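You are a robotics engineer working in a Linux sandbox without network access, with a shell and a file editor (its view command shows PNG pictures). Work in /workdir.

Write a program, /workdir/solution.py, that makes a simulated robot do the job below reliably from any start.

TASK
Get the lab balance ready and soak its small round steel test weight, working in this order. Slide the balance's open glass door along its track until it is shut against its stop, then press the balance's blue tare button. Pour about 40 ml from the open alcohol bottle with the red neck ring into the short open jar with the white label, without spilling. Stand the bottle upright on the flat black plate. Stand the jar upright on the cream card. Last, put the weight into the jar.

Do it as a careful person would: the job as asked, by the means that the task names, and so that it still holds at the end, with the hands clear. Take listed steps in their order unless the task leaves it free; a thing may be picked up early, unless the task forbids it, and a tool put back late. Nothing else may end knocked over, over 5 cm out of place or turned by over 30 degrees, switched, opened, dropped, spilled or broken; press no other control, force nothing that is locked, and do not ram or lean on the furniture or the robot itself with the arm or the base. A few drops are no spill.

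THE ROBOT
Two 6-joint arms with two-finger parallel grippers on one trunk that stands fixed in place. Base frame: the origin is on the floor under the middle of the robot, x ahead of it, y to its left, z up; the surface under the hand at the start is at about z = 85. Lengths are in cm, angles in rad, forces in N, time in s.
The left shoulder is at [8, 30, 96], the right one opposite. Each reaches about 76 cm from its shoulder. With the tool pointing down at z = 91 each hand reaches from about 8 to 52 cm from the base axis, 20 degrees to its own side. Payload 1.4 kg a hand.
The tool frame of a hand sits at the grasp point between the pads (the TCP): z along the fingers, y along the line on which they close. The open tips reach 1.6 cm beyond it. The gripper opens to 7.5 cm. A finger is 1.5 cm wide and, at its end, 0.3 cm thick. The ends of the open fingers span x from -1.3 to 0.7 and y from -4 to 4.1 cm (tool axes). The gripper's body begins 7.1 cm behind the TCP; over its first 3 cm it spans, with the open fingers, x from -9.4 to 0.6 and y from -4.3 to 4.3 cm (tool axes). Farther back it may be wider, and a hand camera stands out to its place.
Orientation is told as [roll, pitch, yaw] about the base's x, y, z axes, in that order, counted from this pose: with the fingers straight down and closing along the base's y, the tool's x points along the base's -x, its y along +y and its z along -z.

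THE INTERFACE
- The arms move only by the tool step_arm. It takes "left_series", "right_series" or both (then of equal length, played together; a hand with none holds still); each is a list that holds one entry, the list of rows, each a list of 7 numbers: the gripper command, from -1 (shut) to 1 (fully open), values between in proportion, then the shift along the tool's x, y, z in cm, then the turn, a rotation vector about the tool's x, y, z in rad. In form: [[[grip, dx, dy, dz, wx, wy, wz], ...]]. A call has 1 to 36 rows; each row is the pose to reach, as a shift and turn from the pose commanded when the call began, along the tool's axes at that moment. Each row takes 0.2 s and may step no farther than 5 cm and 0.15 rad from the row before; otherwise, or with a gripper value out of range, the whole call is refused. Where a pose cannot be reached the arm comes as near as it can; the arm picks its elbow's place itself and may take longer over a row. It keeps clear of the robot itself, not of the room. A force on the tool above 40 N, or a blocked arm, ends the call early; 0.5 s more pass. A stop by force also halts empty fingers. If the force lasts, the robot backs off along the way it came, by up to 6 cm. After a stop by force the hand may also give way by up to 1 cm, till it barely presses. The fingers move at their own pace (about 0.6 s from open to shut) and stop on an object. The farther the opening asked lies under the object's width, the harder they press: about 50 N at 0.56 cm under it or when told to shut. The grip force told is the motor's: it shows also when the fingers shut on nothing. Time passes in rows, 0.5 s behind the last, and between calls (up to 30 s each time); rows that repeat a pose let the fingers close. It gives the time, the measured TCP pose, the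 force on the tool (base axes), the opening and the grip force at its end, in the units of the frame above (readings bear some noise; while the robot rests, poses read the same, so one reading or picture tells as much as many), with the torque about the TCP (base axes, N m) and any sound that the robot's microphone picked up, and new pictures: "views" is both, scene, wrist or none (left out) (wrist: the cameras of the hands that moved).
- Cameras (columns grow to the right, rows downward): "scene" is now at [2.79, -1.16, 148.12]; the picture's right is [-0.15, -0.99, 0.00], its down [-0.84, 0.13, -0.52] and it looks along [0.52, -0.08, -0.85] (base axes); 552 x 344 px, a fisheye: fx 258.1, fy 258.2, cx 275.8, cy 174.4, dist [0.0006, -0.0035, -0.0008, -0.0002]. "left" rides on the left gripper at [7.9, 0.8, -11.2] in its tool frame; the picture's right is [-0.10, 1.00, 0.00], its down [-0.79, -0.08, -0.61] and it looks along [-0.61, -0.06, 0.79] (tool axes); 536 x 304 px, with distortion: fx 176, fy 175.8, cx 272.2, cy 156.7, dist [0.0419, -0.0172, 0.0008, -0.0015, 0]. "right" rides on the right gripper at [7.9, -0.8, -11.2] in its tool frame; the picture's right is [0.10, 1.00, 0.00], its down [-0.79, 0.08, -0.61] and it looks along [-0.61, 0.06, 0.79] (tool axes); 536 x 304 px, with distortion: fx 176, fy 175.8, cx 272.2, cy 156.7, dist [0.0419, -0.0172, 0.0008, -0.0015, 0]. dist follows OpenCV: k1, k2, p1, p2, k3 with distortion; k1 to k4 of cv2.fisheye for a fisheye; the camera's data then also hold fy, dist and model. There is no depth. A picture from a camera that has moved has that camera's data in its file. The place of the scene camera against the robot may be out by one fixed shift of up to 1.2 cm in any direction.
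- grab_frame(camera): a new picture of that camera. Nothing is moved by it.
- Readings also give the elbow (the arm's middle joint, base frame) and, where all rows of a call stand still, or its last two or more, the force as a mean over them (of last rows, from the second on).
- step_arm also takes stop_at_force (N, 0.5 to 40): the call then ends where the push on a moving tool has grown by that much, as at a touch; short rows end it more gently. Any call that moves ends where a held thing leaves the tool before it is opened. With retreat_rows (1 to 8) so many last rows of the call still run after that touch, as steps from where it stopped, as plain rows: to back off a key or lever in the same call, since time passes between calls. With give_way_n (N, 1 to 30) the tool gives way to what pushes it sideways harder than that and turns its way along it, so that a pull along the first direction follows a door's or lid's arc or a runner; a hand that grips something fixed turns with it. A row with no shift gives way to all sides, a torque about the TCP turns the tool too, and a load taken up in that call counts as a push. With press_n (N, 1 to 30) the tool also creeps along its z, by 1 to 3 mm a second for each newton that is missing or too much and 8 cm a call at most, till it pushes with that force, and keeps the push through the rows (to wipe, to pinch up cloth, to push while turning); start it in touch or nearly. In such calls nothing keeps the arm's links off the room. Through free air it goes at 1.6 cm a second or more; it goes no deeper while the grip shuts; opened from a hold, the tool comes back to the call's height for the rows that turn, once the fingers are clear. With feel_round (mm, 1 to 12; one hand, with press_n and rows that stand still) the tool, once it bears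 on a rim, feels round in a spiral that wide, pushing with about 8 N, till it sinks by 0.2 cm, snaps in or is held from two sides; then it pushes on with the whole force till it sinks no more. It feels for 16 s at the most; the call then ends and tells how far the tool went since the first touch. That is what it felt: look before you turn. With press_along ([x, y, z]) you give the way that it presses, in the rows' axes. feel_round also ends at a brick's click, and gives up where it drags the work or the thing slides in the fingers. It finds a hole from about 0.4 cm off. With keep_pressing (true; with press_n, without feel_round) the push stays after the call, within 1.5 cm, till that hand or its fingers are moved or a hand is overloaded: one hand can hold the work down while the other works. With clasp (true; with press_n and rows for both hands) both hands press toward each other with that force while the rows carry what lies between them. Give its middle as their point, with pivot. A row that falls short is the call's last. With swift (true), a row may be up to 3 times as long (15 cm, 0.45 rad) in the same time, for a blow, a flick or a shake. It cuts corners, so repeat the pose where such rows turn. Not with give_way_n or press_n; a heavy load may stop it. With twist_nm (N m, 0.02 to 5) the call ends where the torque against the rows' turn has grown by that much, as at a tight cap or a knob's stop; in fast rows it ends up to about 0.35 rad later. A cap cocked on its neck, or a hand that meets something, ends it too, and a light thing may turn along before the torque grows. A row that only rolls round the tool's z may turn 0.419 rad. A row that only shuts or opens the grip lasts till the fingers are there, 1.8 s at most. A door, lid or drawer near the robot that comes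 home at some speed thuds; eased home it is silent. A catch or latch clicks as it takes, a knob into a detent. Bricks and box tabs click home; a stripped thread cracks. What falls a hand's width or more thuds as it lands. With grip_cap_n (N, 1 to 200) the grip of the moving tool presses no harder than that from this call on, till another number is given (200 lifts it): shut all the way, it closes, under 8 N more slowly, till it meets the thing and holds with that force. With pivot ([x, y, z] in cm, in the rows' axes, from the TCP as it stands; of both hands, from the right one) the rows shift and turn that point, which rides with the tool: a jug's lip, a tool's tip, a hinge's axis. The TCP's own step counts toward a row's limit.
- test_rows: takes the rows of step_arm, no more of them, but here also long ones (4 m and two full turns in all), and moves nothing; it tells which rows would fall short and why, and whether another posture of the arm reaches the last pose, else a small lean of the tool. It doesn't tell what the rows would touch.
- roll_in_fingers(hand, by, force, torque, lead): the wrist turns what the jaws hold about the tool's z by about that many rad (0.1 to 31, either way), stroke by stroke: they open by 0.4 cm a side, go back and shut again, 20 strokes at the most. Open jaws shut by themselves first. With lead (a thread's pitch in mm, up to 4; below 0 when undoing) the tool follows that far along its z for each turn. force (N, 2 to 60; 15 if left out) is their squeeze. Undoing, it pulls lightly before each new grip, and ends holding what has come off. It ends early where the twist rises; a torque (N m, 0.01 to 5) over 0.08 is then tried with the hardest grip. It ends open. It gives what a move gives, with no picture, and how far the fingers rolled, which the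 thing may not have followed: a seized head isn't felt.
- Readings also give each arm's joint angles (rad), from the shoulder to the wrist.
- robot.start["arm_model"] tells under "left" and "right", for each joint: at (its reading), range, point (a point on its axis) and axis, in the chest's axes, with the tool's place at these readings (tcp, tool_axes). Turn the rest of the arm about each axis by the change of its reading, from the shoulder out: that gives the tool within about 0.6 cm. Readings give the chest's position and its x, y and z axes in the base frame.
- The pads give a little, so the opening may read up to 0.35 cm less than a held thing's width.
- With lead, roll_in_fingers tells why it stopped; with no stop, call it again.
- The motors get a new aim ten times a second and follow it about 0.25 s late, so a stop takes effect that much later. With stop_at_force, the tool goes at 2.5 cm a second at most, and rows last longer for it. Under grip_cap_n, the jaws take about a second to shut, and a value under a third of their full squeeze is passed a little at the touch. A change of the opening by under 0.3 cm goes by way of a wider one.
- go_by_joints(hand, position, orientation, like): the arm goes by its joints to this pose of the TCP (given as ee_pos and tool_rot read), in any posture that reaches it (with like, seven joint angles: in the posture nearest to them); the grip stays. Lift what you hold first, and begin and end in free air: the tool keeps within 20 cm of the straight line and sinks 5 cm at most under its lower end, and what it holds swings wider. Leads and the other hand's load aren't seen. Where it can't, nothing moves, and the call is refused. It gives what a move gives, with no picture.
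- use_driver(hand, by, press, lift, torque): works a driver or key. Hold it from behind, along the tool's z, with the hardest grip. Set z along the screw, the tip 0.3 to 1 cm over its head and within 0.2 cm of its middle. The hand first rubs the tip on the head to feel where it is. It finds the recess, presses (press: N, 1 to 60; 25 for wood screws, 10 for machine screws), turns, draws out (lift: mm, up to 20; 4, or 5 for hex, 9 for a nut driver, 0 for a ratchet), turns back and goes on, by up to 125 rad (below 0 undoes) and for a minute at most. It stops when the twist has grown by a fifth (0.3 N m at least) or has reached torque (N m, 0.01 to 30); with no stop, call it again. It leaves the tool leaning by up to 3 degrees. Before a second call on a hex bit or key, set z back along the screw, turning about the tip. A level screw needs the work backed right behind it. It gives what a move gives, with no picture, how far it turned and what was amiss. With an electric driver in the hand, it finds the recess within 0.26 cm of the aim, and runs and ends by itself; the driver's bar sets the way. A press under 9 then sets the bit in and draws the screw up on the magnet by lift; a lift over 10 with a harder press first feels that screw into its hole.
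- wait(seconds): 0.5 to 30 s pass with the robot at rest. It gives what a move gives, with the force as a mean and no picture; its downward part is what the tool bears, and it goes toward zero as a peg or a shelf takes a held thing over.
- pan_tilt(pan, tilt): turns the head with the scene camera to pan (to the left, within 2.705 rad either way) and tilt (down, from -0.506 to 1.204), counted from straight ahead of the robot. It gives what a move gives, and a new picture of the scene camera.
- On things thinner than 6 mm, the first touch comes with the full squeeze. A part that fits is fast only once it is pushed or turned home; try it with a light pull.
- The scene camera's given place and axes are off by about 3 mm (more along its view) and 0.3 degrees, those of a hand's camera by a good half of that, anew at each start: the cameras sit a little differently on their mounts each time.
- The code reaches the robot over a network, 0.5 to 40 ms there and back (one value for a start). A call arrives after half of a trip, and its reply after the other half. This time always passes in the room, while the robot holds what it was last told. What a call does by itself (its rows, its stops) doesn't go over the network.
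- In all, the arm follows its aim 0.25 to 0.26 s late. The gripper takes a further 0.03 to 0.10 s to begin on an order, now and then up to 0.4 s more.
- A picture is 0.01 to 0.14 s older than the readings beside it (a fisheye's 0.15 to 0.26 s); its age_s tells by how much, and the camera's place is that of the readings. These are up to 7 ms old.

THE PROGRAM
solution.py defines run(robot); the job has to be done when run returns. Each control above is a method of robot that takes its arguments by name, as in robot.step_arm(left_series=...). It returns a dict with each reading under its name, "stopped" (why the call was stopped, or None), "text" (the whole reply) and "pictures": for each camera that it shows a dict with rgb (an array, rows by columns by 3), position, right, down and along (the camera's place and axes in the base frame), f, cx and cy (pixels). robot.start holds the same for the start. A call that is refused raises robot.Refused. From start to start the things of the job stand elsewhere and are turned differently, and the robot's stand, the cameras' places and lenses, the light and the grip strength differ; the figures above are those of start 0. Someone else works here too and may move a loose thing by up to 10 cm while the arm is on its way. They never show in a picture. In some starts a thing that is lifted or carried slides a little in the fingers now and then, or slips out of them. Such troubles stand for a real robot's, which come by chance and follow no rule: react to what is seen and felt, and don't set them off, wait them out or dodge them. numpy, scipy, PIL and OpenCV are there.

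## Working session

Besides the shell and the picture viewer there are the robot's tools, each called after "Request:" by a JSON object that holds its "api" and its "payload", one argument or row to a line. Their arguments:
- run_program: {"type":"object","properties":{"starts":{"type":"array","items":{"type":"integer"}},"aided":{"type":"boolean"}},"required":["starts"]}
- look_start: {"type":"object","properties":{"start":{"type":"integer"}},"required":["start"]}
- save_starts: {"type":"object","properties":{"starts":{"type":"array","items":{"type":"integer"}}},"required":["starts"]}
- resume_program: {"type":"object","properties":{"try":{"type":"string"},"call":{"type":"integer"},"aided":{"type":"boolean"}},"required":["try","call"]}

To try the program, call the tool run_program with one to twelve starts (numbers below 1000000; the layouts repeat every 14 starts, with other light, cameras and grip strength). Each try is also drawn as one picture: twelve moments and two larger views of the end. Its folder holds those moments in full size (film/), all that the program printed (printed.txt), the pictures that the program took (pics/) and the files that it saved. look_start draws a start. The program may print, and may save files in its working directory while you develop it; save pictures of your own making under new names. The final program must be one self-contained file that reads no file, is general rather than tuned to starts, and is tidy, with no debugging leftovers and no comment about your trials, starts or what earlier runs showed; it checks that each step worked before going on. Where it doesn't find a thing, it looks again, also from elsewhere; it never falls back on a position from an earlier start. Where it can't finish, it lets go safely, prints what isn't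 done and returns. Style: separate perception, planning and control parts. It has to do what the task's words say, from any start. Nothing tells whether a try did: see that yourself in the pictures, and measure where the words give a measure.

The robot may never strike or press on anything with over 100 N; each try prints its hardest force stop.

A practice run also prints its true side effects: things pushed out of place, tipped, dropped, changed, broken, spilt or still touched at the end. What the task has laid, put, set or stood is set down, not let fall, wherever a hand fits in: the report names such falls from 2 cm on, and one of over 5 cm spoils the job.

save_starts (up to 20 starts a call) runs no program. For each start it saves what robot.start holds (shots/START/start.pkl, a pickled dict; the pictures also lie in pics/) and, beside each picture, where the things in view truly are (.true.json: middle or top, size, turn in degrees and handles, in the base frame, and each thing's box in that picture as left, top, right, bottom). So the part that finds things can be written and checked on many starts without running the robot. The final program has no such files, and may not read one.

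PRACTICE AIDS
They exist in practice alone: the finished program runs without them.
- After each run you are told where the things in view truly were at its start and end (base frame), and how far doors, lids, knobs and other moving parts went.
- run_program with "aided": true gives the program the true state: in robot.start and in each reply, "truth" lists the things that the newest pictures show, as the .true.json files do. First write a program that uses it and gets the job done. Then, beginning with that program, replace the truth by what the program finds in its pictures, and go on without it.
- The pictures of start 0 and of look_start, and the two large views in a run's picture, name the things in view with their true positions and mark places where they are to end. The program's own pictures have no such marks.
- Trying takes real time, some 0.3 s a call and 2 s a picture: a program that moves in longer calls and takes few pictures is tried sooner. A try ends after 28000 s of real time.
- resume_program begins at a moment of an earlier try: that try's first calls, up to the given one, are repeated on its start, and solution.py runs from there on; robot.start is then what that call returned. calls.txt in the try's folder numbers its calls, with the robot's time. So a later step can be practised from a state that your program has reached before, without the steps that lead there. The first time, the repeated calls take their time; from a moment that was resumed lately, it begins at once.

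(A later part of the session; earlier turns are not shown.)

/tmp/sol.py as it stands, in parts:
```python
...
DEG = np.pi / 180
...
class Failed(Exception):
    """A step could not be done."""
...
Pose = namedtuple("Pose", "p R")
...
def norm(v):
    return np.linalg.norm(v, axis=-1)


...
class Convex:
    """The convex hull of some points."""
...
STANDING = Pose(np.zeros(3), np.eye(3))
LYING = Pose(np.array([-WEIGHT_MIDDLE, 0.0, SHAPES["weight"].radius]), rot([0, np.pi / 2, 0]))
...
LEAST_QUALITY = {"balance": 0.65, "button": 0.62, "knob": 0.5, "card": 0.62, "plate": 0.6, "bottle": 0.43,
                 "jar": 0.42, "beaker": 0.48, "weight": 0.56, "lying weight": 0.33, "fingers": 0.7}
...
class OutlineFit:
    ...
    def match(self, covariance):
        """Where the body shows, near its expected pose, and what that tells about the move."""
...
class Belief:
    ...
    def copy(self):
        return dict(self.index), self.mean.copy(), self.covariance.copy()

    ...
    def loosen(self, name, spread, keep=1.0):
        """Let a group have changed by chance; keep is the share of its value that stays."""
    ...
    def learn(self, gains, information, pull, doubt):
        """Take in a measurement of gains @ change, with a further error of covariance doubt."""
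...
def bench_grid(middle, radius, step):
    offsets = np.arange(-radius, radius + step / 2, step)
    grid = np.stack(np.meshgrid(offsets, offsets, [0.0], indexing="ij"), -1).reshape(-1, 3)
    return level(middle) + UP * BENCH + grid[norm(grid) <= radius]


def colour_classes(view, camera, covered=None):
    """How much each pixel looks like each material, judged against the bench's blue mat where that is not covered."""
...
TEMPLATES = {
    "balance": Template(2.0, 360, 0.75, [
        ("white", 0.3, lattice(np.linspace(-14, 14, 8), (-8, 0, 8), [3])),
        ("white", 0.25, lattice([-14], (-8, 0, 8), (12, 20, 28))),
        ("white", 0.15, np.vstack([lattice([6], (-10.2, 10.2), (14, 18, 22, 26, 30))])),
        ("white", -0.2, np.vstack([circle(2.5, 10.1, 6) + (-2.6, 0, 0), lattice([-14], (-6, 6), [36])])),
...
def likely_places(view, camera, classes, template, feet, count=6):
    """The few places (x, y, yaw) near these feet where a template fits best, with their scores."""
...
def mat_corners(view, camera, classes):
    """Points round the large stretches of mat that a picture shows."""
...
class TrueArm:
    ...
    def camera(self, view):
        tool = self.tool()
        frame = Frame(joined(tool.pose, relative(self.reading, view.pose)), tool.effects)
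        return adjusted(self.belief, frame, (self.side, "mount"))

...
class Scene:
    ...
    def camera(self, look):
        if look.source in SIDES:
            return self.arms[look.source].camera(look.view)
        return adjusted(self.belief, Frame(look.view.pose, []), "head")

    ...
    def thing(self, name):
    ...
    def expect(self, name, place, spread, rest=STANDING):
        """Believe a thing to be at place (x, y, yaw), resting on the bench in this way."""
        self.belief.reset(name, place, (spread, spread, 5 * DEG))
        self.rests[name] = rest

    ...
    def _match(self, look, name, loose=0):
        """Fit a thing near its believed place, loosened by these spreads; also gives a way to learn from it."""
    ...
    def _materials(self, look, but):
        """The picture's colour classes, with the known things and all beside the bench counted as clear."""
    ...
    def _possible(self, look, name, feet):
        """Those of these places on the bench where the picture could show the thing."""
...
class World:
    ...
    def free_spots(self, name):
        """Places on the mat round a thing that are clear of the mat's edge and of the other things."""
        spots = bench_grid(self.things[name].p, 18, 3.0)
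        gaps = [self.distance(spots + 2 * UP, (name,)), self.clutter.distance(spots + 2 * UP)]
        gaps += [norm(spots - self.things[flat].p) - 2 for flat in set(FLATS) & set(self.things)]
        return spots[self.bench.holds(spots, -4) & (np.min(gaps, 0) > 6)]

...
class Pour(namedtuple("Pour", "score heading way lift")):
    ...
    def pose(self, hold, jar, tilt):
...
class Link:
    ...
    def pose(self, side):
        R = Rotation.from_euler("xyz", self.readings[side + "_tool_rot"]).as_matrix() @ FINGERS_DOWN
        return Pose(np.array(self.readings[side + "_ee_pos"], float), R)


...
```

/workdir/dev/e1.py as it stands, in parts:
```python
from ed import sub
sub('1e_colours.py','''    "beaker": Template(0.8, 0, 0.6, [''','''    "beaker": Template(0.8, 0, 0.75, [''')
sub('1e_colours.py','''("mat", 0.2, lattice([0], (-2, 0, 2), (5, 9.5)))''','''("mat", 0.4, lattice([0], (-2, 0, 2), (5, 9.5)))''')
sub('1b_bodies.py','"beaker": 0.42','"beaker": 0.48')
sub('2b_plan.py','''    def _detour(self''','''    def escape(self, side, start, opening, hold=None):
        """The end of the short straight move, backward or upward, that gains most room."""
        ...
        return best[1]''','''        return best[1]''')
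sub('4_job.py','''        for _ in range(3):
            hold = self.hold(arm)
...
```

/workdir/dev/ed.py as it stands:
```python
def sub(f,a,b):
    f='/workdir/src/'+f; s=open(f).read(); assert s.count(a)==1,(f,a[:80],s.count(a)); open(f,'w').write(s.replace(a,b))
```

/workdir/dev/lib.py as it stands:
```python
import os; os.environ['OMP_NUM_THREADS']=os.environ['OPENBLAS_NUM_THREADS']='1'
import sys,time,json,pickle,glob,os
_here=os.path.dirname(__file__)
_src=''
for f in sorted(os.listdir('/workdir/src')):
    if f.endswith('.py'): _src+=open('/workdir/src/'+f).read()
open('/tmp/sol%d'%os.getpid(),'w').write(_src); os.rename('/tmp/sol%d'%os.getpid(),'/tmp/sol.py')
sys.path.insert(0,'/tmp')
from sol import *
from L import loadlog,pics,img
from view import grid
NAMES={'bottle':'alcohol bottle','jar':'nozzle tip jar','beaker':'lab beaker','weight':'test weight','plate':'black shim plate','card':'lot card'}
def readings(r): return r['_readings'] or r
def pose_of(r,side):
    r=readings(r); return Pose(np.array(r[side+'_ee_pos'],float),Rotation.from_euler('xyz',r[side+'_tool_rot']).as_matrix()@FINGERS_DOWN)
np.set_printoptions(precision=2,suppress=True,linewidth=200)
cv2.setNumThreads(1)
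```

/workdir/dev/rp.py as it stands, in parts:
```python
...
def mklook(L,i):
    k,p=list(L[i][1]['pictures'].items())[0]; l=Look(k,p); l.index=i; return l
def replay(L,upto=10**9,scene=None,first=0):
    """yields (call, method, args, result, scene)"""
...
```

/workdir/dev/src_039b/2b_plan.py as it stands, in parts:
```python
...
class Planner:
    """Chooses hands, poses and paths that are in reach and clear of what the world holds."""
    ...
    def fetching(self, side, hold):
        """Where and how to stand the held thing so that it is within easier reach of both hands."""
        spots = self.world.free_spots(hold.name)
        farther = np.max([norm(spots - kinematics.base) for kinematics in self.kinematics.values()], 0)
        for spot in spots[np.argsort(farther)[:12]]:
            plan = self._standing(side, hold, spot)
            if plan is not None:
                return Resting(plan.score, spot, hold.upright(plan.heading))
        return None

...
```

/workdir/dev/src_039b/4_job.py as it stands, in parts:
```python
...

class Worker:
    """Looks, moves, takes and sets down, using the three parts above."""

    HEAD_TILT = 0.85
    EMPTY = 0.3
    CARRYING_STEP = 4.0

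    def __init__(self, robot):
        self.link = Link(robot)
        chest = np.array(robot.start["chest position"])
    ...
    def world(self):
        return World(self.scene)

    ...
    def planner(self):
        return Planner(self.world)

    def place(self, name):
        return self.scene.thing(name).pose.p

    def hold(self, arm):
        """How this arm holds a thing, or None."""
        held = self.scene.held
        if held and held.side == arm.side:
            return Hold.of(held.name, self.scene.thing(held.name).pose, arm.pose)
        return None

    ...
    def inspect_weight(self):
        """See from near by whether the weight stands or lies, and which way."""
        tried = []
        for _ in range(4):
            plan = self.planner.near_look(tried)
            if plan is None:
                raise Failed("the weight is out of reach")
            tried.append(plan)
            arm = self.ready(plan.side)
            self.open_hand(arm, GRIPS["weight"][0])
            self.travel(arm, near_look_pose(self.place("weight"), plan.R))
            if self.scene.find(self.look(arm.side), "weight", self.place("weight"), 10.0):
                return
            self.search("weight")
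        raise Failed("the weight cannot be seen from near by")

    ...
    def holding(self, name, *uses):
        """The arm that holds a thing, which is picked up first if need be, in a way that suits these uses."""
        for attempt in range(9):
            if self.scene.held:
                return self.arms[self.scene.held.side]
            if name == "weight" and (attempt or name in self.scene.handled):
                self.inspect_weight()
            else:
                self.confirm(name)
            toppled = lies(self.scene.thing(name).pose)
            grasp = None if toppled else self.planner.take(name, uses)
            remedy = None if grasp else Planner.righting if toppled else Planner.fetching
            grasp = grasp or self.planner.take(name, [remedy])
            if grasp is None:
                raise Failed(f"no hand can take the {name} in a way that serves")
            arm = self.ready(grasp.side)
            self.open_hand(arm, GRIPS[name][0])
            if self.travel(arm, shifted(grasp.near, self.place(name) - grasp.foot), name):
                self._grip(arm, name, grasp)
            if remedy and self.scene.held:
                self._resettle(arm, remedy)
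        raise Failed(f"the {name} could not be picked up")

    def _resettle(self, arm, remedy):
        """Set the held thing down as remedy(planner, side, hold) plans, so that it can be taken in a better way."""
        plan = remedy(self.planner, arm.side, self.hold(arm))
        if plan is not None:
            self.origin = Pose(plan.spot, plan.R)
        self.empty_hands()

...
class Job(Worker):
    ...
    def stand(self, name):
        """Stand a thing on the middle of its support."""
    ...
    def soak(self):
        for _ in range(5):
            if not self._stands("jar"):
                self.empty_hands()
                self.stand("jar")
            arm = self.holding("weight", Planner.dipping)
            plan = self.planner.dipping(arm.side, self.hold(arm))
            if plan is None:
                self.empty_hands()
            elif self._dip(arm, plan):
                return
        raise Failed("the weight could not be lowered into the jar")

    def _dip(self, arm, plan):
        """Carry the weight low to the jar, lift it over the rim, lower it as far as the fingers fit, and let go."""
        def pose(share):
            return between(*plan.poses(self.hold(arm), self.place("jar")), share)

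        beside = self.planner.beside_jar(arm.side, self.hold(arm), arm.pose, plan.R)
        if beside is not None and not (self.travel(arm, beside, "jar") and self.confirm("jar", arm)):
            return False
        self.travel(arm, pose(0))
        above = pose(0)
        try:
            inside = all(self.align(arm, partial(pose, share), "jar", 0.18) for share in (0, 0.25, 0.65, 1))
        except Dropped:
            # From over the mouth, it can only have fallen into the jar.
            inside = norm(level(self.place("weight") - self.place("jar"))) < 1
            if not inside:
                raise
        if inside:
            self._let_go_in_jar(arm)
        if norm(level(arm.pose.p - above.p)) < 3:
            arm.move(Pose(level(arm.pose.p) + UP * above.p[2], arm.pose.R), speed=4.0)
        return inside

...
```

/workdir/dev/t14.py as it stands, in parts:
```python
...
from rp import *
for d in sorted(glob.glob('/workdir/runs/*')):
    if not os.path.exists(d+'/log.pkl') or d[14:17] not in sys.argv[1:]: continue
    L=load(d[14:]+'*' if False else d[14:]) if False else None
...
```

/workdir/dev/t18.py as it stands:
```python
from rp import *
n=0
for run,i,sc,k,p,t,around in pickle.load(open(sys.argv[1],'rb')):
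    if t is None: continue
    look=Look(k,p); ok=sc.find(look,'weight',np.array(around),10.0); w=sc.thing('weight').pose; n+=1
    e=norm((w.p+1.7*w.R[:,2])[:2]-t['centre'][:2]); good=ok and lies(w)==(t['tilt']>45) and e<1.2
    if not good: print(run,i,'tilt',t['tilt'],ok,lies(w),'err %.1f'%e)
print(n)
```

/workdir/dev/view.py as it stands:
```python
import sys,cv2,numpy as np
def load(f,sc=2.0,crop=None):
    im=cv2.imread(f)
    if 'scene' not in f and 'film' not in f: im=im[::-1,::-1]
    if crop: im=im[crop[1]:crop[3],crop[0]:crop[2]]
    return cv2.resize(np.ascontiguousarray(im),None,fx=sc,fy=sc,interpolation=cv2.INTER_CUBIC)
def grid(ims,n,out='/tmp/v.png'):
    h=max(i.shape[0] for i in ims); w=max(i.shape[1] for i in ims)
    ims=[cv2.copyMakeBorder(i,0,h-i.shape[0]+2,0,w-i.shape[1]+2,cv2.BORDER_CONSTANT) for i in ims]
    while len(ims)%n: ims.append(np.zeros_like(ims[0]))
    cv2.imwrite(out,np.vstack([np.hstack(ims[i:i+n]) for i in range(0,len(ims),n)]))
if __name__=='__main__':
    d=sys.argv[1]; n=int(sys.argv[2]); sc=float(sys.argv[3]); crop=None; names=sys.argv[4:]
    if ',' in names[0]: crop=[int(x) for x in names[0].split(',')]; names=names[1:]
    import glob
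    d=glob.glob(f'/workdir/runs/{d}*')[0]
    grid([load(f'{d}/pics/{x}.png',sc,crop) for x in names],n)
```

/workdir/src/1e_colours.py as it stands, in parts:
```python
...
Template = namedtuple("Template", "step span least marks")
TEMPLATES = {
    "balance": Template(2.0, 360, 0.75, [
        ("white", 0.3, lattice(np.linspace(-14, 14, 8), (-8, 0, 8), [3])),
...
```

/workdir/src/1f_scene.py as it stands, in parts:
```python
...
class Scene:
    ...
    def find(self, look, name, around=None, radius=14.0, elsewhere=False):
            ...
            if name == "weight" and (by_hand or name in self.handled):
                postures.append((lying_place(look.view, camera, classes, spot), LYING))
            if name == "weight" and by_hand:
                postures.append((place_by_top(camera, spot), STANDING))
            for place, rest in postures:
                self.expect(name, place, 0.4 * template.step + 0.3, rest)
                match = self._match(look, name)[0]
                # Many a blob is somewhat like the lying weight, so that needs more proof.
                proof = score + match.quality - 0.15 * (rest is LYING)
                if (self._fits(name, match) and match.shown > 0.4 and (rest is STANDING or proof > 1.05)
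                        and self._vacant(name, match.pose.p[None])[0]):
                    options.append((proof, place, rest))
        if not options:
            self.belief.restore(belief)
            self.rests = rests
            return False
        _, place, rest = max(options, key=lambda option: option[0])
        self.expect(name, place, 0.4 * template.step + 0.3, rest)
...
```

View /tmp/v.png

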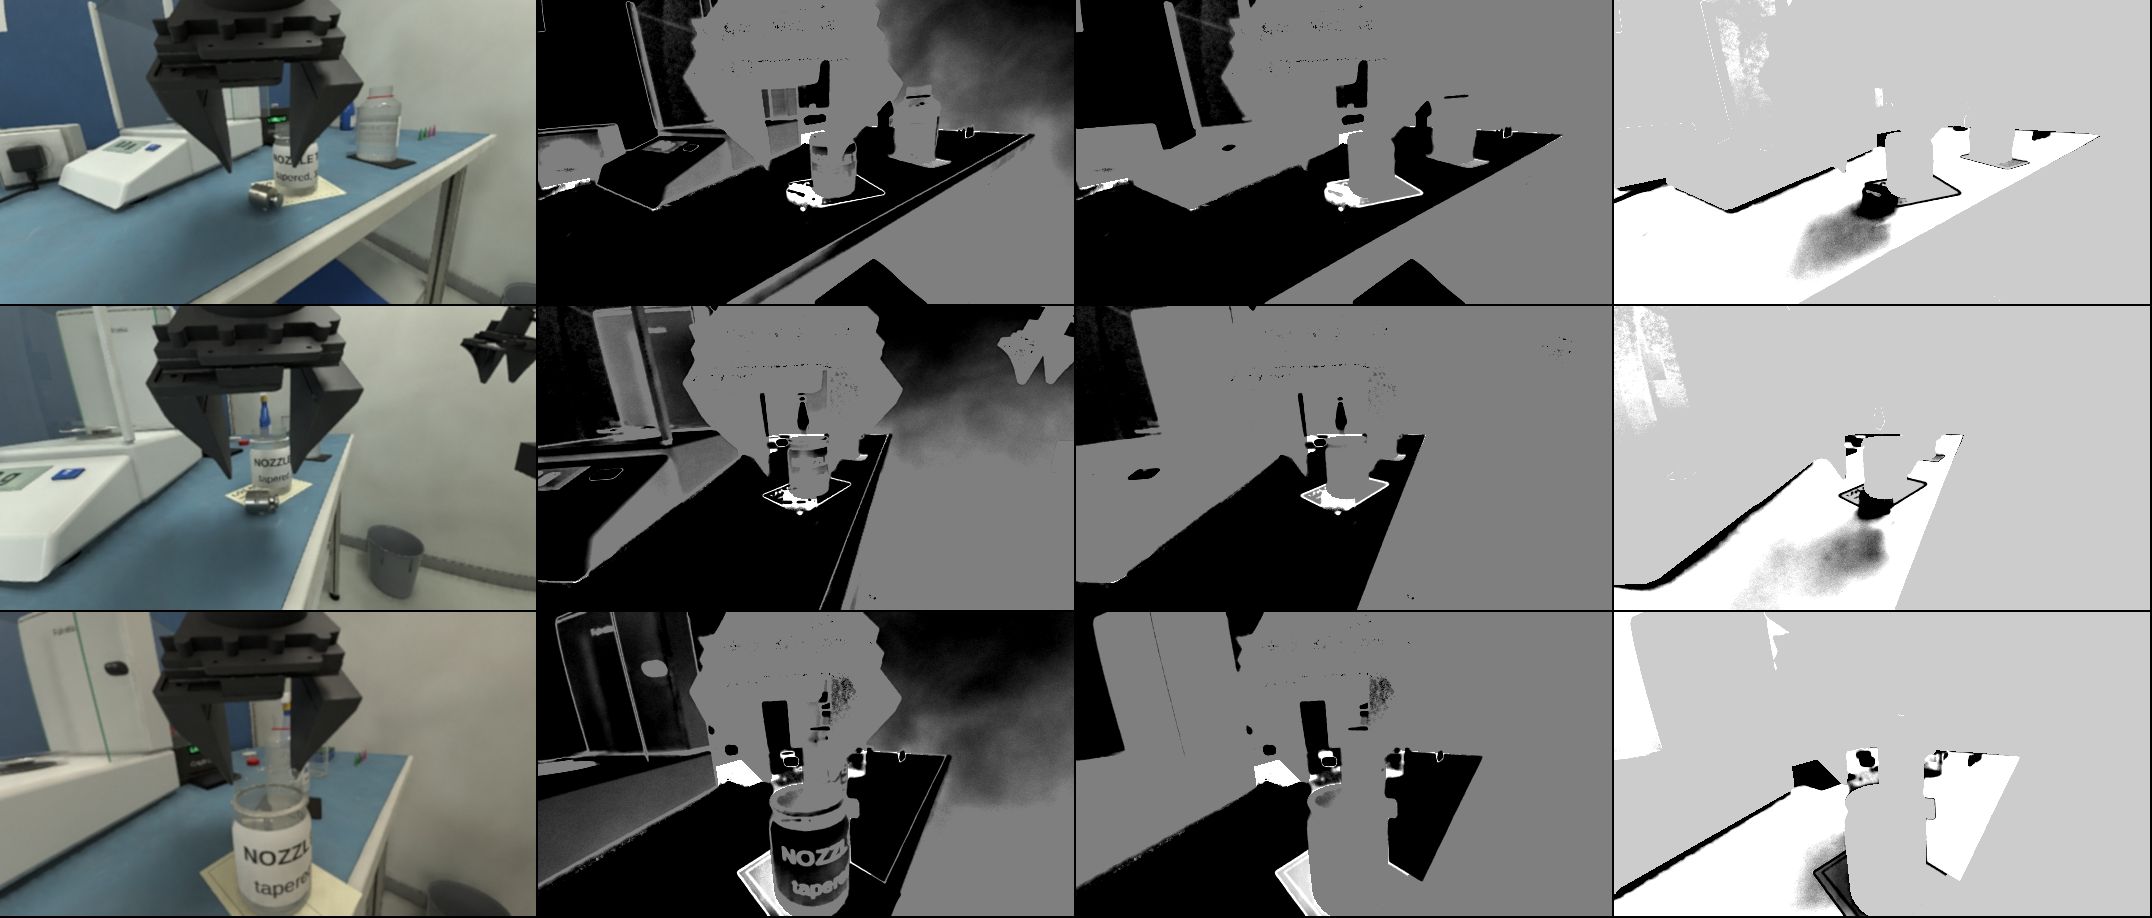

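```bash
cd /workdir; cat > /tmp/e.py <<'EOF'
import sys; sys.path.insert(0,'/workdir/dev')
from ed import sub
sub('1f_scene.py','''                proof = score + match.quality - 0.15 * (rest is LYING)
''','''                proof = score + (match.quality if rest is STANDING else match.quality * match.shown - 0.15)
''')
sub('2b_plan.py','''        """Where and how to stand the held thing so that it is within easier reach of both hands."""
        spots = self.world.free_spots(hold.name)
        farther = np.max([norm(spots - kinematics.base) for kinematics in self.kinematics.values()], 0)
        for spot in spots[np.argsort(farther)[:12]]:
''','''        """Where and how to stand the held thing within easier reach of both hands, and out of the weight's way."""
        spots = self.world.free_spots(hold.name)
        costs = np.max([norm(spots - kinematics.base) for kinematics in self.kinematics.values()], 0)
        if hold.name != "weight" and "weight" in self.world.things:
            costs += 3 * np.maximum(16 - norm(spots - self.world.things["weight"].p), 0)
        for spot in spots[np.argsort(costs)[:12]]:
''')
sub('4_job.py','''class Worker:
''','''class Blocked(Failed):
    """No hand can get at a thing where it is."""


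class Worker:
''')
sub('4_job.py','raise Failed("the weight is out of reach")','raise Blocked("the weight is out of reach")')
sub('4_job.py','raise Failed("the weight cannot be seen from near by")','raise Blocked("the weight cannot be seen from near by")')
sub('4_job.py','raise Failed(f"no hand can take the','raise Blocked(f"no hand can take the')
sub('4_job.py','''            arm = self.holding("weight", Planner.dipping)
            plan = self.planner.dipping''','''            try:
                arm = self.holding("weight", Planner.dipping)
            except Blocked:
                if norm(self.place("weight") - self.place("jar")) > 12:
                    raise
                self._free_weight()
                continue
            plan = self.planner.dipping''')
sub('4_job.py','''    def _dip(self, arm, plan):''','''    def _free_weight(self):
        """Stand the jar aside, and move the weight that it kept from the fingers to a free spot."""
        self._resettle(self.holding("jar", Planner.fetching), Planner.fetching)
        try:
            self._resettle(self.holding("weight", Planner.fetching), Planner.fetching)
        except Blocked:
            self.stand("jar")
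            raise

    def _dip(self, arm, plan):''')
EOF
python /tmp/e.py; cd dev; export MALLOC_TRIM_THRESHOLD_=1000000000 MALLOC_MMAP_THRESHOLD_=1000000000; python t18.py /tmp/near039.pkl > /tmp/o1 2>&1 & python t18.py /tmp/near.pkl; wait; cat /tmp/o1
```

```text
024_start17 112 tilt 90 True True err 1.4
038_start13 292 tilt 0 False True err 16.1
038_start4 244 tilt 90 False True err 0.9
038_start4 248 tilt 90 False True err 0.2
038_start4 252 tilt 90 False True err 0.2
82
039_start7 127 tilt 90 True True err 1.4
039_start7 223 tilt 169 True True err 2.8
039_start7 228 tilt 169 True True err 2.7
039_start8 214 tilt 90 True True err 1.4
73
```

```bash
cd /workdir/dev; export MALLOC_TRIM_THRESHOLD_=1000000000 MALLOC_MMAP_THRESHOLD_=1000000000; cat > t19.py <<'EOF'
# survey regression on the logged runs (aided ones give errors)
from rp import *
ds=[d for d in sorted(glob.glob('/workdir/runs/*')) if os.path.exists(d+'/log.pkl') and d[14:17]>='021'][int(sys.argv[1])::2]
n=0; worst=0
for d in ds:
    L=pickle.load(open(d+'/log.pkl','rb'))
    if 'events' not in L[0][1]: continue
    ev=[e[0] for e in L[0][1]['events'] if e[2]=='survey']
    for i in ev:
        for p in L[i][1]['pictures'].values(): p['rgb']=cv2.imdecode(p['png'],1)
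    for _,name,a,res,sc in replay(L,upto=ev[0]): pass
    e=L[ev[0]][1].get('est'); n+=1
    if not e: print(d,'no est'); continue
    old={k:Pose(*v).p for k,v in e['things'].items()}
    out=[]
    for k in TEMPLATES:
        if (k in old)!=(k in sc.rests): out.append('%s old %s new %s'%(k,k in old,k in sc.rests))
        elif k in old and norm(old[k]-sc.thing(k).pose.p)>0.5: out.append('%s moved %.1f'%(k,norm(old[k]-sc.thing(k).pose.p)))
    if out: print(d[14:],out,flush=True)
print(n)
EOF
timeout 560 python t19.py 0 > /tmp/o1 2>&1 & timeout 560 python t19.py 1; wait; cat /tmp/o1
```

```text
039_start1 ['balance old True new False']
039_start9 ['jar moved 0.7']
46
021_start27 ['balance old True new False']
/workdir/runs/028_start103 no est
/workdir/runs/030_start5 no est
/workdir/runs/031_start117 no est
46
```

```bash
cd /workdir/dev; export MALLOC_TRIM_THRESHOLD_=1000000000 MALLOC_MMAP_THRESHOLD_=1000000000; cat > t20.py <<'EOF'
from rp import *
import sol
for run in sys.argv[1:]:
    L=pickle.load(open('/workdir/runs/'+run+'/log.pkl','rb'))
    ev=[e[0] for e in L[0][1]['events'] if e[2]=='survey']; i=ev[0]
    for p in L[i][1]['pictures'].values(): p['rgb']=cv2.imdecode(p['png'],1)
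    sc=None
    for _,name,a,res,sc in replay(L,upto=i-1): pass
    look=mklook(L,i); cam=sc.camera(look).pose
    sc.bench=Convex(mat_corners(look.view,cam,colour_classes(look.view,cam)))
    print(run,ev,'logged balance',np.round(L[i][1]['est']['things']['balance'][0],1))
    orig=sol.colour_classes
    for label,f in (('new',orig),('old',lambda v,c,cov=None: orig(v,c))):
        sol.colour_classes=f
        cl=sc._materials(look,'balance'); T=TEMPLATES['balance']
        feet=sc._possible(look,'balance',bench_grid(np.array([35.0,0,0]),80,T.step))
        for spot,score in likely_places(look.view,cam,cl,T,feet)[:2]:
            qs=[]
            for yaw in range(-12,13,3):
                sc.expect('balance',spot+(0,0,yaw*DEG),0.4*T.step+0.3); qs.append(sc._match(look,'balance')[0].quality)
            sc.rests.pop('balance')
            print('  ',label,(spot*(1,1,1/DEG)).round(1),'%.3f'%score,np.round(qs,2))
    sol.colour_classes=orig
EOF
python t20.py 039_start1 021_start27
```

```text
039_start1 [6] logged balance [77.3 12.1 85. ]
   new [ 76.3  12.  120. ] 0.750 [0.37 0.47 0.47 0.91 0.92 0.92 0.77 0.47 0.39]
   new [ 71.   10.7 117. ] 0.642 [0.41 0.48 0.44 0.41 0.58 0.58 0.51 0.47 0.41]
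   old [ 76.3  12.  120. ] 0.750 [0.37 0.47 0.47 0.91 0.92 0.92 0.77 0.47 0.39]
   old [ 71.   10.7 117. ] 0.643 [0.41 0.48 0.44 0.41 0.58 0.58 0.51 0.47 0.41]
021_start27 [6] logged balance [ 71.  -46.4  85. ]
   new [ 69.  -44.7  69. ] 0.749 [0.4  0.33 0.54 0.46 0.53 0.67 0.94 0.94 0.54]
   new [ 65. -44.  63.] 0.581 [0.4  0.43 0.33 0.44 0.49 0.47 0.52 0.65 0.68]
   old [ 69.  -44.7  69. ] 0.751 [0.4  0.33 0.54 0.46 0.53 0.67 0.94 0.94 0.54]
   old [ 65. -44.  63.] 0.582 [0.4  0.43 0.33 0.44 0.49 0.47 0.52 0.65 0.68]
```

```bash
cd /workdir/dev; export MALLOC_TRIM_THRESHOLD_=1000000000 MALLOC_MMAP_THRESHOLD_=1000000000; ls ../shots | wc -l; ls ../runs | wc -l; ls ../runs/036_start149 ../runs/036_start149/pics | head -20; cat ../runs/036_start149/calls.txt | cut -c1-150 | head -12; cat > t21.py <<'EOF'
# margins of the survey: true and best false candidate of each thing
from rp import *
ds=[d for d in sorted(glob.glob('/workdir/runs/*')) if os.path.exists(d+'/log.pkl') and d[14:17]>='011'][int(sys.argv[1])::2]
out=[]
for d in ds:
    try:
        L=pickle.load(open(d+'/log.pkl','rb'))
        i=[e[0] for e in L[0][1]['events'] if e[2]=='survey'][0]
        for p in L[i][1]['pictures'].values(): p['rgb']=cv2.imdecode(p['png'],1)
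        for _,name,a,res,sc in replay(L,upto=i-1): pass
        look=mklook(L,i); cam=sc.camera(look).pose
        sc.bench=Convex(mat_corners(look.view,cam,colour_classes(look.view,cam)))
        for name,T in TEMPLATES.items():
            cl=sc._materials(look,name); c=[]
            feet=sc._possible(look,name,bench_grid(np.array([35.0,0,0]),80,T.step))
            for spot,score in likely_places(look.view,cam,cl,T,feet):
                if score<T.least-0.25: continue
                qs=[]
                for yaw in (range(-12,13,3) if T.span else [0]):
                    sc.expect(name,spot+(0,0,yaw*DEG),0.4*T.step+0.3); m=sc._match(look,name)[0]; qs.append((m.quality*(m.shown>0.4),yaw))
                c.append((score,max(qs)[0],spot+(0,0,max(qs)[1]*DEG)))
            sc.rests.pop(name,None)
            if not c: out.append((d[14:],name,[])); continue
            c.sort(key=lambda x:-x[0]-x[1]); out.append((d[14:],name,c))
            sc.expect(name,c[0][2],0.4*T.step+0.3); learn=sc._match(look,name)[1]; sc.belief.loosen(name,(4,4,10*DEG)); learn()
    except Exception as e: print(d,repr(e))
pickle.dump(out,open('/tmp/marg%s.pkl'%sys.argv[1],'wb'))
EOF
(python t21.py 0 > /tmp/o1 2>&1 & python t21.py 1 > /tmp/o2 2>&1; wait; cat /tmp/o1 /tmp/o2)
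```

```text
19
179
../runs/036_start149:
calls.txt
film
film.png
pics
printed.txt
solution.py

../runs/036_start149/pics:
000_left.json
000_left.png
000_right.json
000_right.png
000_scene.json
000_scene.png
007_scene.json
007_scene.png
008_scene.json
008_scene.png
011_right.json
1 2.7 s step_arm
2 5.7 s step_arm
3 8.3 s step_arm
4 11.4 s step_arm
5 12.7 s pan_tilt
6 13.9 s pan_tilt
7 30.1 s step_arm
8 30.1 s grab_frame
9 32.9 s step_arm
10 33.0 s grab_frame
11 35.6 s step_arm
12 38.6 s step_arm
/workdir/runs/012_start0 IndexError('list index out of range')
/workdir/runs/012_start1 IndexError('list index out of range')
```

```bash
cd /workdir/dev; cat > t22.py <<'EOF'
from lib import *
out=pickle.load(open('/tmp/marg0.pkl','rb'))+pickle.load(open('/tmp/marg1.pkl','rb'))
for name,T in TEMPLATES.items():
    rows=[(r,c) for r,n,c in out if n==name]
    none=[r for r,c in rows if not c]; rows=[(r,c) for r,c in rows if c]
    s=np.array([c[0][0] for r,c in rows]); q=np.array([c[0][1] for r,c in rows])
    print('==',name,len(rows),'none',none,'least',T.least,LEAST_QUALITY[name],'\n score',np.percentile(s,(0,2,10,50)),'quality',np.percentile(q,(0,2,10,50)))
    print(' low score',[(r,round(float(c[0][0]),2),round(float(c[0][1]),2)) for r,c in sorted(rows,key=lambda x:x[1][0][0])[:5]])
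    print(' low quality',[(r,round(float(c[0][0]),2),round(float(c[0][1]),2)) for r,c in sorted(rows,key=lambda x:x[1][0][1])[:5]])
    f=[(x[0]+x[1],r,x[0],x[1],c[0][0]+c[0][1],x[2]) for r,c in rows for x in c[1:] if norm(x[2][:2]-c[0][2][:2])>3]
    f.sort(key=lambda x:-x[0]); print(' false',[(r,round(float(a),2),round(float(b),2),'vs %.2f'%t,p[:2].round().tolist()) for _,r,a,b,t,p in f[:5]])
    ff=[x for x in f if x[3]>LEAST_QUALITY[name]]; print(' false passing quality: top scores',np.sort([x[2] for x in ff])[::-1][:8], 'min lead %.2f'%min([x[4]-x[0] for x in f]+[9]))
EOF
python t22.py
```

```text
== balance 119 none [] least 0.75 0.65 
 score [0.75 0.75 0.75 0.78] quality [0.89 0.89 0.91 0.93]
 low score [('028_start103', 0.75, 0.95), ('031_start117', 0.75, 0.93), ('030_start5', 0.75, 0.91), ('021_start27', 0.75, 0.94), ('039_start1', 0.75, 0.92)]
 low quality [('038_start13', 0.76, 0.89), ('028_start99', 0.75, 0.89), ('020_start13', 0.76, 0.89), ('031_start113', 0.76, 0.9), ('011_start13', 0.76, 0.9)]
 false [('028_start103', 0.7, 0.94, 'vs 1.70', [75.0, 12.0]), ('025_start25', 0.69, 0.92, 'vs 1.71', [78.0, 26.0]), ('028_start104', 0.66, 0.94, 'vs 1.70', [75.0, 11.0]), ('025_start28', 0.69, 0.9, 'vs 1.72', [69.0, 16.0]), ('030_start2', 0.66, 0.93, 'vs 1.73', [75.0, 5.0])]
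 false passing quality: top scores [0.7  0.69 0.69 0.66 0.66 0.66 0.65 0.65] min lead 0.05
== card 119 none [] least 0.65 0.62 
 score [0.47 0.85 0.93 0.95] quality [0.67 0.77 0.79 0.91]
 low score [('015_start11', 0.47, 0.67), ('035_start119', 0.82, 0.96), ('031_start119', 0.82, 0.96), ('039_start7', 0.9, 0.97), ('038_start7', 0.9, 0.97)]
 low quality [('015_start11', 0.47, 0.67), ('013_start9', 0.95, 0.76), ('038_start9', 0.94, 0.77), ('039_start9', 0.96, 0.77), ('018_start9', 0.95, 0.77)]
 false [('035_start110', 0.55, 0.96, 'vs 1.94', [58.0, 1.0]), ('031_start110', 0.55, 0.95, 'vs 1.94', [58.0, 1.0]), ('031_start119', 0.52, 0.97, 'vs 1.78', [52.0, -10.0]), ('035_start119', 0.52, 0.97, 'vs 1.78', [53.0, -10.0]), ('028_start111', 0.54, 0.92, 'vs 1.89', [36.0, -40.0])]
 false passing quality: top scores [0.58 0.56 0.56 0.56 0.55 0.55 0.55 0.55] min lead 0.29
== plate 119 none [] least 0.8 0.6 
 score [0.79 0.95 0.95 0.99] quality [0.72 0.75 0.81 0.88]
 low score [('015_start11', 0.79, 0.73), ('038_start6', 0.95, 0.86), ('013_start6', 0.95, 0.89), ('021_start20', 0.95, 0.91), ('039_start6', 0.95, 0.87)]
 low quality [('038_start13', 0.99, 0.72), ('015_start11', 0.79, 0.73), ('020_start13', 1.0, 0.74), ('011_start13', 0.99, 0.77), ('028_start101', 0.99, 0.78)]
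 false [('031_start115', 0.79, 0.83, 'vs 1.88', [71.0, -10.0]), ('039_start3', 0.8, 0.81, 'vs 1.88', [70.0, -10.0]), ('021_start21', 0.78, 0.83, 'vs 1.93', [76.0, -26.0]), ('030_start3', 0.8, 0.81, 'vs 1.90', [70.0, -10.0]), ('037_start154', 0.8, 0.8, 'vs 1.93', [70.0, -10.0])]
 false passing quality: top scores [0.8  0.8  0.8  0.8  0.8  0.8  0.8  0.79] min lead 0.25
== bottle 119 none [] least 0.75 0.43 
 score [0.88 0.9  0.95 1.  ] quality [0.51 0.56 0.57 0.63]
 low score [('029_start8', 0.88, 0.63), ('031_start117', 0.89, 0.6), ('039_start2', 0.89, 0.68), ('011_start2', 0.91, 0.65), ('031_start119', 0.93, 0.69)]
 low quality [('038_start6', 1.03, 0.51), ('013_start6', 1.1, 0.54), ('020_start13', 1.0, 0.56), ('039_start1', 1.11, 0.56), ('035_start109', 1.01, 0.56)]
 false [('021_start16', 0.77, 0.57, 'vs 1.61', [90.0, -16.0]), ('028_start98', 0.8, 0.54, 'vs 1.72', [84.0, -5.0]), ('028_start100', 0.75, 0.58, 'vs 1.60', [90.0, -16.0]), ('037_start154', 0.81, 0.51, 'vs 1.74', [84.0, -5.0]), ('030_start2', 0.77, 0.55, 'vs 1.64', [90.0, -16.0])]
 false passing quality: top scores [0.82 0.81 0.81 0.81 0.81 0.81 0.81 0.8 ] min lead 0.27
== jar 119 none [] least 0.85 0.42 
 score [0.83 0.97 1.03 1.09] quality [0.51 0.53 0.57 0.65]
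 low score [('015_start11', 0.83, 0.67), ('038_start13', 0.95, 0.67), ('028_start111', 0.96, 0.66), ('020_start13', 0.98, 0.61), ('025_start55', 0.98, 0.69)]
 low quality [('035_start113', 1.04, 0.51), ('028_start99', 1.04, 0.52), ('019_start11', 1.05, 0.53), ('020_start1', 1.04, 0.53), ('039_start9', 1.07, 0.53)]
 false [('028_start98', 0.8, 0.74, 'vs 1.88', [53.0, 18.0]), ('039_start5', 0.81, 0.69, 'vs 1.72', [56.0, 12.0]), ('011_start13', 0.83, 0.68, 'vs 1.75', [57.0, -33.0]), ('031_start117', 0.83, 0.67, 'vs 1.81', [58.0, 13.0]), ('031_start114', 0.76, 0.73, 'vs 1.84', [54.0, 14.0])]
 false passing quality: top scores [0.86 0.86 0.85 0.85 0.85 0.85 0.84 0.84] min lead 0.17
== beaker 119 none [] least 0.75 0.48 
 score [0.79 0.8  0.85 0.94] quality [0.31 0.38 0.59 0.69]
 low score [('038_start13', 0.79, 0.38), ('021_start41', 0.8, 0.4), ('011_start13', 0.8, 0.42), ('020_start13', 0.8, 0.38), ('031_start125', 0.82, 0.39)]
 low quality [('025_start55', 0.86, 0.31), ('028_start111', 0.83, 0.36), ('038_start13', 0.79, 0.38), ('020_start13', 0.8, 0.38), ('031_start125', 0.82, 0.39)]
 false [('013_start3', 0.76, 0.81, 'vs 1.84', [57.0, -29.0]), ('031_start115', 0.79, 0.71, 'vs 1.71', [60.0, -27.0]), ('020_start1', 0.76, 0.61, 'vs 1.51', [65.0, -33.0]), ('035_start116', 0.87, 0.41, 'vs 1.64', [67.0, 43.0]), ('031_start115', 0.88, 0.39, 'vs 1.71', [63.0, 38.0])]
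 false passing quality: top scores [0.79 0.76 0.76] min lead 0.01
== weight 119 none [] least 0.8 0.56 
 score [0.84 0.95 0.99 1.03] quality [0.5  0.66 0.72 0.8 ]
 low score [('015_start11', 0.84, 0.5), ('035_start109', 0.91, 0.91), ('033_start123', 0.95, 0.93), ('021_start17', 0.95, 0.84), ('028_start109', 0.96, 0.86)]
 low quality [('015_start11', 0.84, 0.5), ('020_start13', 1.04, 0.65), ('039_start12', 1.07, 0.65), ('021_start41', 1.03, 0.67), ('039_start6', 1.06, 0.69)]
 false [('021_start19', 0.7, 0.88, 'vs 1.83', [52.0, 10.0]), ('031_start115', 0.78, 0.79, 'vs 1.86', [54.0, -22.0]), ('019_start3', 0.8, 0.73, 'vs 1.91', [53.0, -25.0]), ('013_start3', 0.8, 0.71, 'vs 1.91', [53.0, -25.0]), ('035_start112', 0.83, 0.68, 'vs 1.91', [54.0, -22.0])]
 false passing quality: top scores [0.84 0.83 0.83 0.82 0.82 0.8  0.8  0.8 ] min lead 0.08
```

```bash
cd /workdir/dev; export MALLOC_TRIM_THRESHOLD_=1000000000 MALLOC_MMAP_THRESHOLD_=1000000000; python - <<'EOF'
from ed import sub
sub('1e_colours.py','Template(2.0, 360, 0.75,','Template(2.0, 360, 0.68,')
EOF
cat > t23.py <<'EOF'
from rp import *
ims=[]
for run in sys.argv[1:]:
    L=pickle.load(open('/workdir/runs/'+run+'/log.pkl','rb'))
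    ev=[e[0] for e in L[0][1]['events'] if e[2]=='survey']; i=ev[0]; print(run,ev,[L[k][2]['args'] for k in ev])
    for p in L[i][1]['pictures'].values(): p['rgb']=cv2.imdecode(p['png'],1)
    for _,name,a,res,sc in replay(L,upto=i-1): pass
    look=mklook(L,i); cam=sc.camera(look).pose
    c0=colour_classes(look.view,cam); sc.bench=Convex(mat_corners(look.view,cam,c0)); cl=sc._materials(look,'balance')
    ims+=[look.view.rgb[...,::-1].copy()]+[np.repeat(np.uint8(255*x[...,None]),3,2) for x in (c0['mat'],cl['mat'],cl['cream'])]
grid(ims,4)
EOF
python t23.py 015_start11 019_start11
```

```text
015_start11 [6, 7, 8, 9] [{'pan': np.float64(0.13605219388391449), 'tilt': 0.85}, {'pan': np.float64(-0.2139478061160855), 'tilt': 0.75}, {'pan': np.float64(0.48605219388391446), 'tilt': 0.75}, {'pan': np.float64(0.13605219388391449), 'tilt': 1.05}]
019_start11 [6] [{'pan': np.float64(0.13927843286714947), 'tilt': 0.85}]
```

View /tmp/v.png

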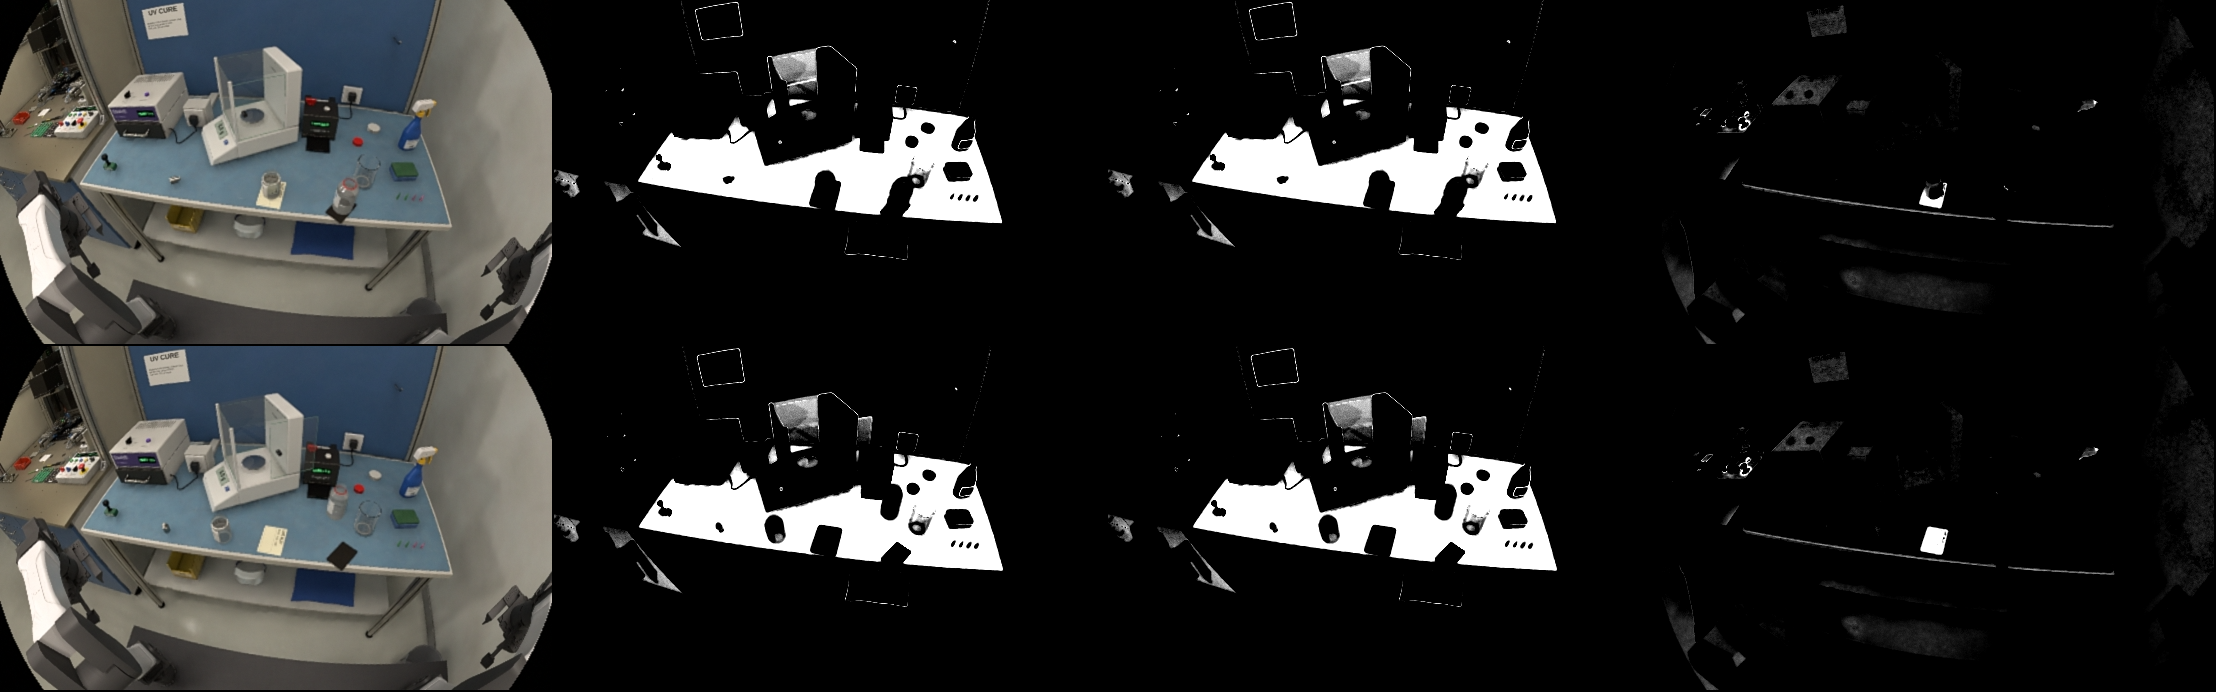

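```bash
cd /workdir/dev; export MALLOC_TRIM_THRESHOLD_=1000000000 MALLOC_MMAP_THRESHOLD_=1000000000; cd ../runs; R=$(ls -d 02[58]* 031* 035* 2>/dev/null); for k in "door False" "door True" "press False" "press True" "align False" "align True" "!!" "POUR False" "POUR (False" "POUR"; do echo "$k: $(for r in $R; do cat $r/log.txt; done | grep -c -F "$k")"; done; for r in $R; do grep -H -F -e "align False" -e "!!" -e "door False" -e "press False" $r/log.txt | cut -c1-190; done | head -40; cd ../dev; cat > t24.py <<'EOF'
from lib import *
import re,collections
Q=collections.defaultdict(list)
for d in sorted(glob.glob('/workdir/runs/*')):
    if not os.path.exists(d+'/log.txt') or d[14:17] not in('025','028','031','035','038','039'): continue
    for l in open(d+'/log.txt'):
        m=re.match(r'\s*\d+ (\S*) ([LRS]) (.*?)(\||$)',l)
        if m:
            for n,s,q in re.findall(r'(\w\w\w)([+!?])(\d+)',m[3]): Q[n,'S' if m[2]=='S' else 'H'].append((s,int(q)))
for k in sorted(Q):
    q=np.array([x for s,x in Q[k] if s!='?']); print(k,len(q),'not seen %.3f'%np.mean([s=='!' for s,x in Q[k] if s!='?']),np.percentile(q,(0.5,2,10,50)))
EOF
python t24.py
```

```text
door False: 0
door True: 42
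press False: 2
press True: 42
align False: 6
align True: 1191
!!: 61
POUR False: 0
POUR (False: 1
POUR: 43
025_start18/log.txt: 26 !! shut_door/_push_door:2120 None ['heard: thud']
025_start18/log.txt: 39 !! tare/_press_button:2156 None ['heard: click']
025_start25/log.txt: 46 !! tare/_press_button:2157 None ['heard: click']
025_start26/log.txt: 51 !! tare/_press_button:2156 None ['heard: click']
025_start26/log.txt: 52 !! tare/_press_button:2157 None ['heard: click']
025_start28/log.txt: 56   align False [-0.21 -0.1  -0.46] [ 0.03  0.79 -0.18]
025_start28/log.txt: 57   press False
025_start28/log.txt: 68 !! tare/_press_button:2156 None ['heard: click']
025_start37/log.txt: 28 !! shut_door/_push_door:2120 None ['heard: thud']
025_start37/log.txt: 47 !! tare/_press_button:2156 None ['heard: click']
025_start55/log.txt: 26 !! shut_door/_push_door:2120 None ['heard: thud']
025_start55/log.txt: 44 !! tare/_press_button:2157 None ['heard: click']
028_start100/log.txt: 59 !! tare/_press_button:2172 None ['heard: click']
028_start101/log.txt: 28 !! shut_door/_push_door:2136 None ['heard: thud']
028_start101/log.txt: 55 !! tare/_press_button:2172 None ['heard: click']
028_start101/log.txt: 79 !! pour/travel stopped in row 11 (left hand): the held thing left the tool; the commanded pose is now the measured one ['stopped in row 11 (left hand): the held thin
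028_start102/log.txt: 38 !! tare/_press_button:2173 None ['heard: click']
028_start103/log.txt: 31 !! shut_door/_push_door:2136 None ['heard: thud']
028_start103/log.txt: 64 !! tare/_press_button:2172 None ['heard: click']
028_start103/log.txt:112   align False [1.13 0.45 2.9 ] [ 1.73 -5.65  0.19]
028_start103/log.txt:126   align False [ 1.31  1.5  -0.19] [ 0.11 -0.04 -0.18]
028_start104/log.txt: 27 !! shut_door/_push_door:2136 None ['heard: thud']
028_start104/log.txt: 58 !! tare/_press_button:2172 None ['heard: click']
028_start105/log.txt: 23 !! shut_door/_push_door:2136 None ['heard: thud']
028_start105/log.txt: 54 !! tare/_press_button:2173 None ['heard: click']
028_start106/log.txt: 55 !! tare/_press_button:2173 None ['heard: click']
028_start106/log.txt: 74   align False [ 2.22  0.08 -0.1 ] [-0.08  0.12 -0.07]
028_start107/log.txt: 25 !! shut_door/_push_door:2136 None ['heard: thud']
028_start107/log.txt: 56 !! tare/_press_button:2172 None ['heard: click']
028_start109/log.txt: 53 !! tare/_press_button:2173 None ['heard: click']
028_start111/log.txt: 38 !! tare/_press_button:2173 None ['heard: click']
028_start98/log.txt: 53 !! tare/_press_button:2172 None ['heard: click']
028_start99/log.txt: 60 !! tare/_press_button:2172 None ['heard: click']
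031_start110/log.txt: 59 !! tare/_press_button:2222 None ['heard: click']
031_start112/log.txt: 23 !! shut_door/_push_door:2185 None ['heard: thud']
031_start112/log.txt: 46 !! tare/_press_button:2221 None ['heard: click']
031_start113/log.txt: 49 !! tare/_press_button:2222 None ['heard: click']
031_start114/log.txt: 24 !! shut_door/_push_door:2185 None ['heard: thud']
031_start114/log.txt: 61 !! tare/_press_button:2221 None ['heard: click']
031_start115/log.txt: 28 !! shut_door/_push_door:2185 None ['heard: thud']
('bal', 'H') 3819 not seen 0.007 [63. 67. 72. 83.]
('bal', 'S') 734 not seen 0.000 [85.67 87.   89.   92.  ]
('bea', 'H') 2660 not seen 0.049 [39. 44. 51. 64.]
('bea', 'S') 669 not seen 0.013 [42. 49. 56. 68.]
('bot', 'H') 4115 not seen 0.009 [35. 54. 65. 75.]
('bot', 'S') 440 not seen 0.014 [23.39 47.   56.   63.  ]
('but', 'H') 1077 not seen 0.022 [27.38 58.52 83.   93.  ]
('but', 'S') 704 not seen 0.016 [43.03 71.06 88.3  94.  ]
('car', 'H') 3403 not seen 0.002 [75. 83. 92. 97.]
('car', 'S') 633 not seen 0.003 [65. 68. 75. 88.]
('fin', 'H') 2379 not seen 0.000 [66. 75. 83. 93.]
('jar', 'H') 3164 not seen 0.008 [40. 44. 51. 59.]
('jar', 'S') 618 not seen 0.028 [18.09 35.68 52.   64.  ]
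('kno', 'H') 1740 not seen 0.001 [55. 60. 69. 87.]
('kno', 'S') 730 not seen 0.010 [26. 64. 69. 85.]
('pla', 'H') 2735 not seen 0.000 [72.   77.68 83.   90.  ]
('pla', 'S') 650 not seen 0.011 [51.73 69.   80.   87.  ]
('wei', 'H') 2300 not seen 0.047 [24.5  35.98 61.   78.  ]
('wei', 'S') 493 not seen 0.093 [ 5.92 12.84 51.4  77.  ]
```

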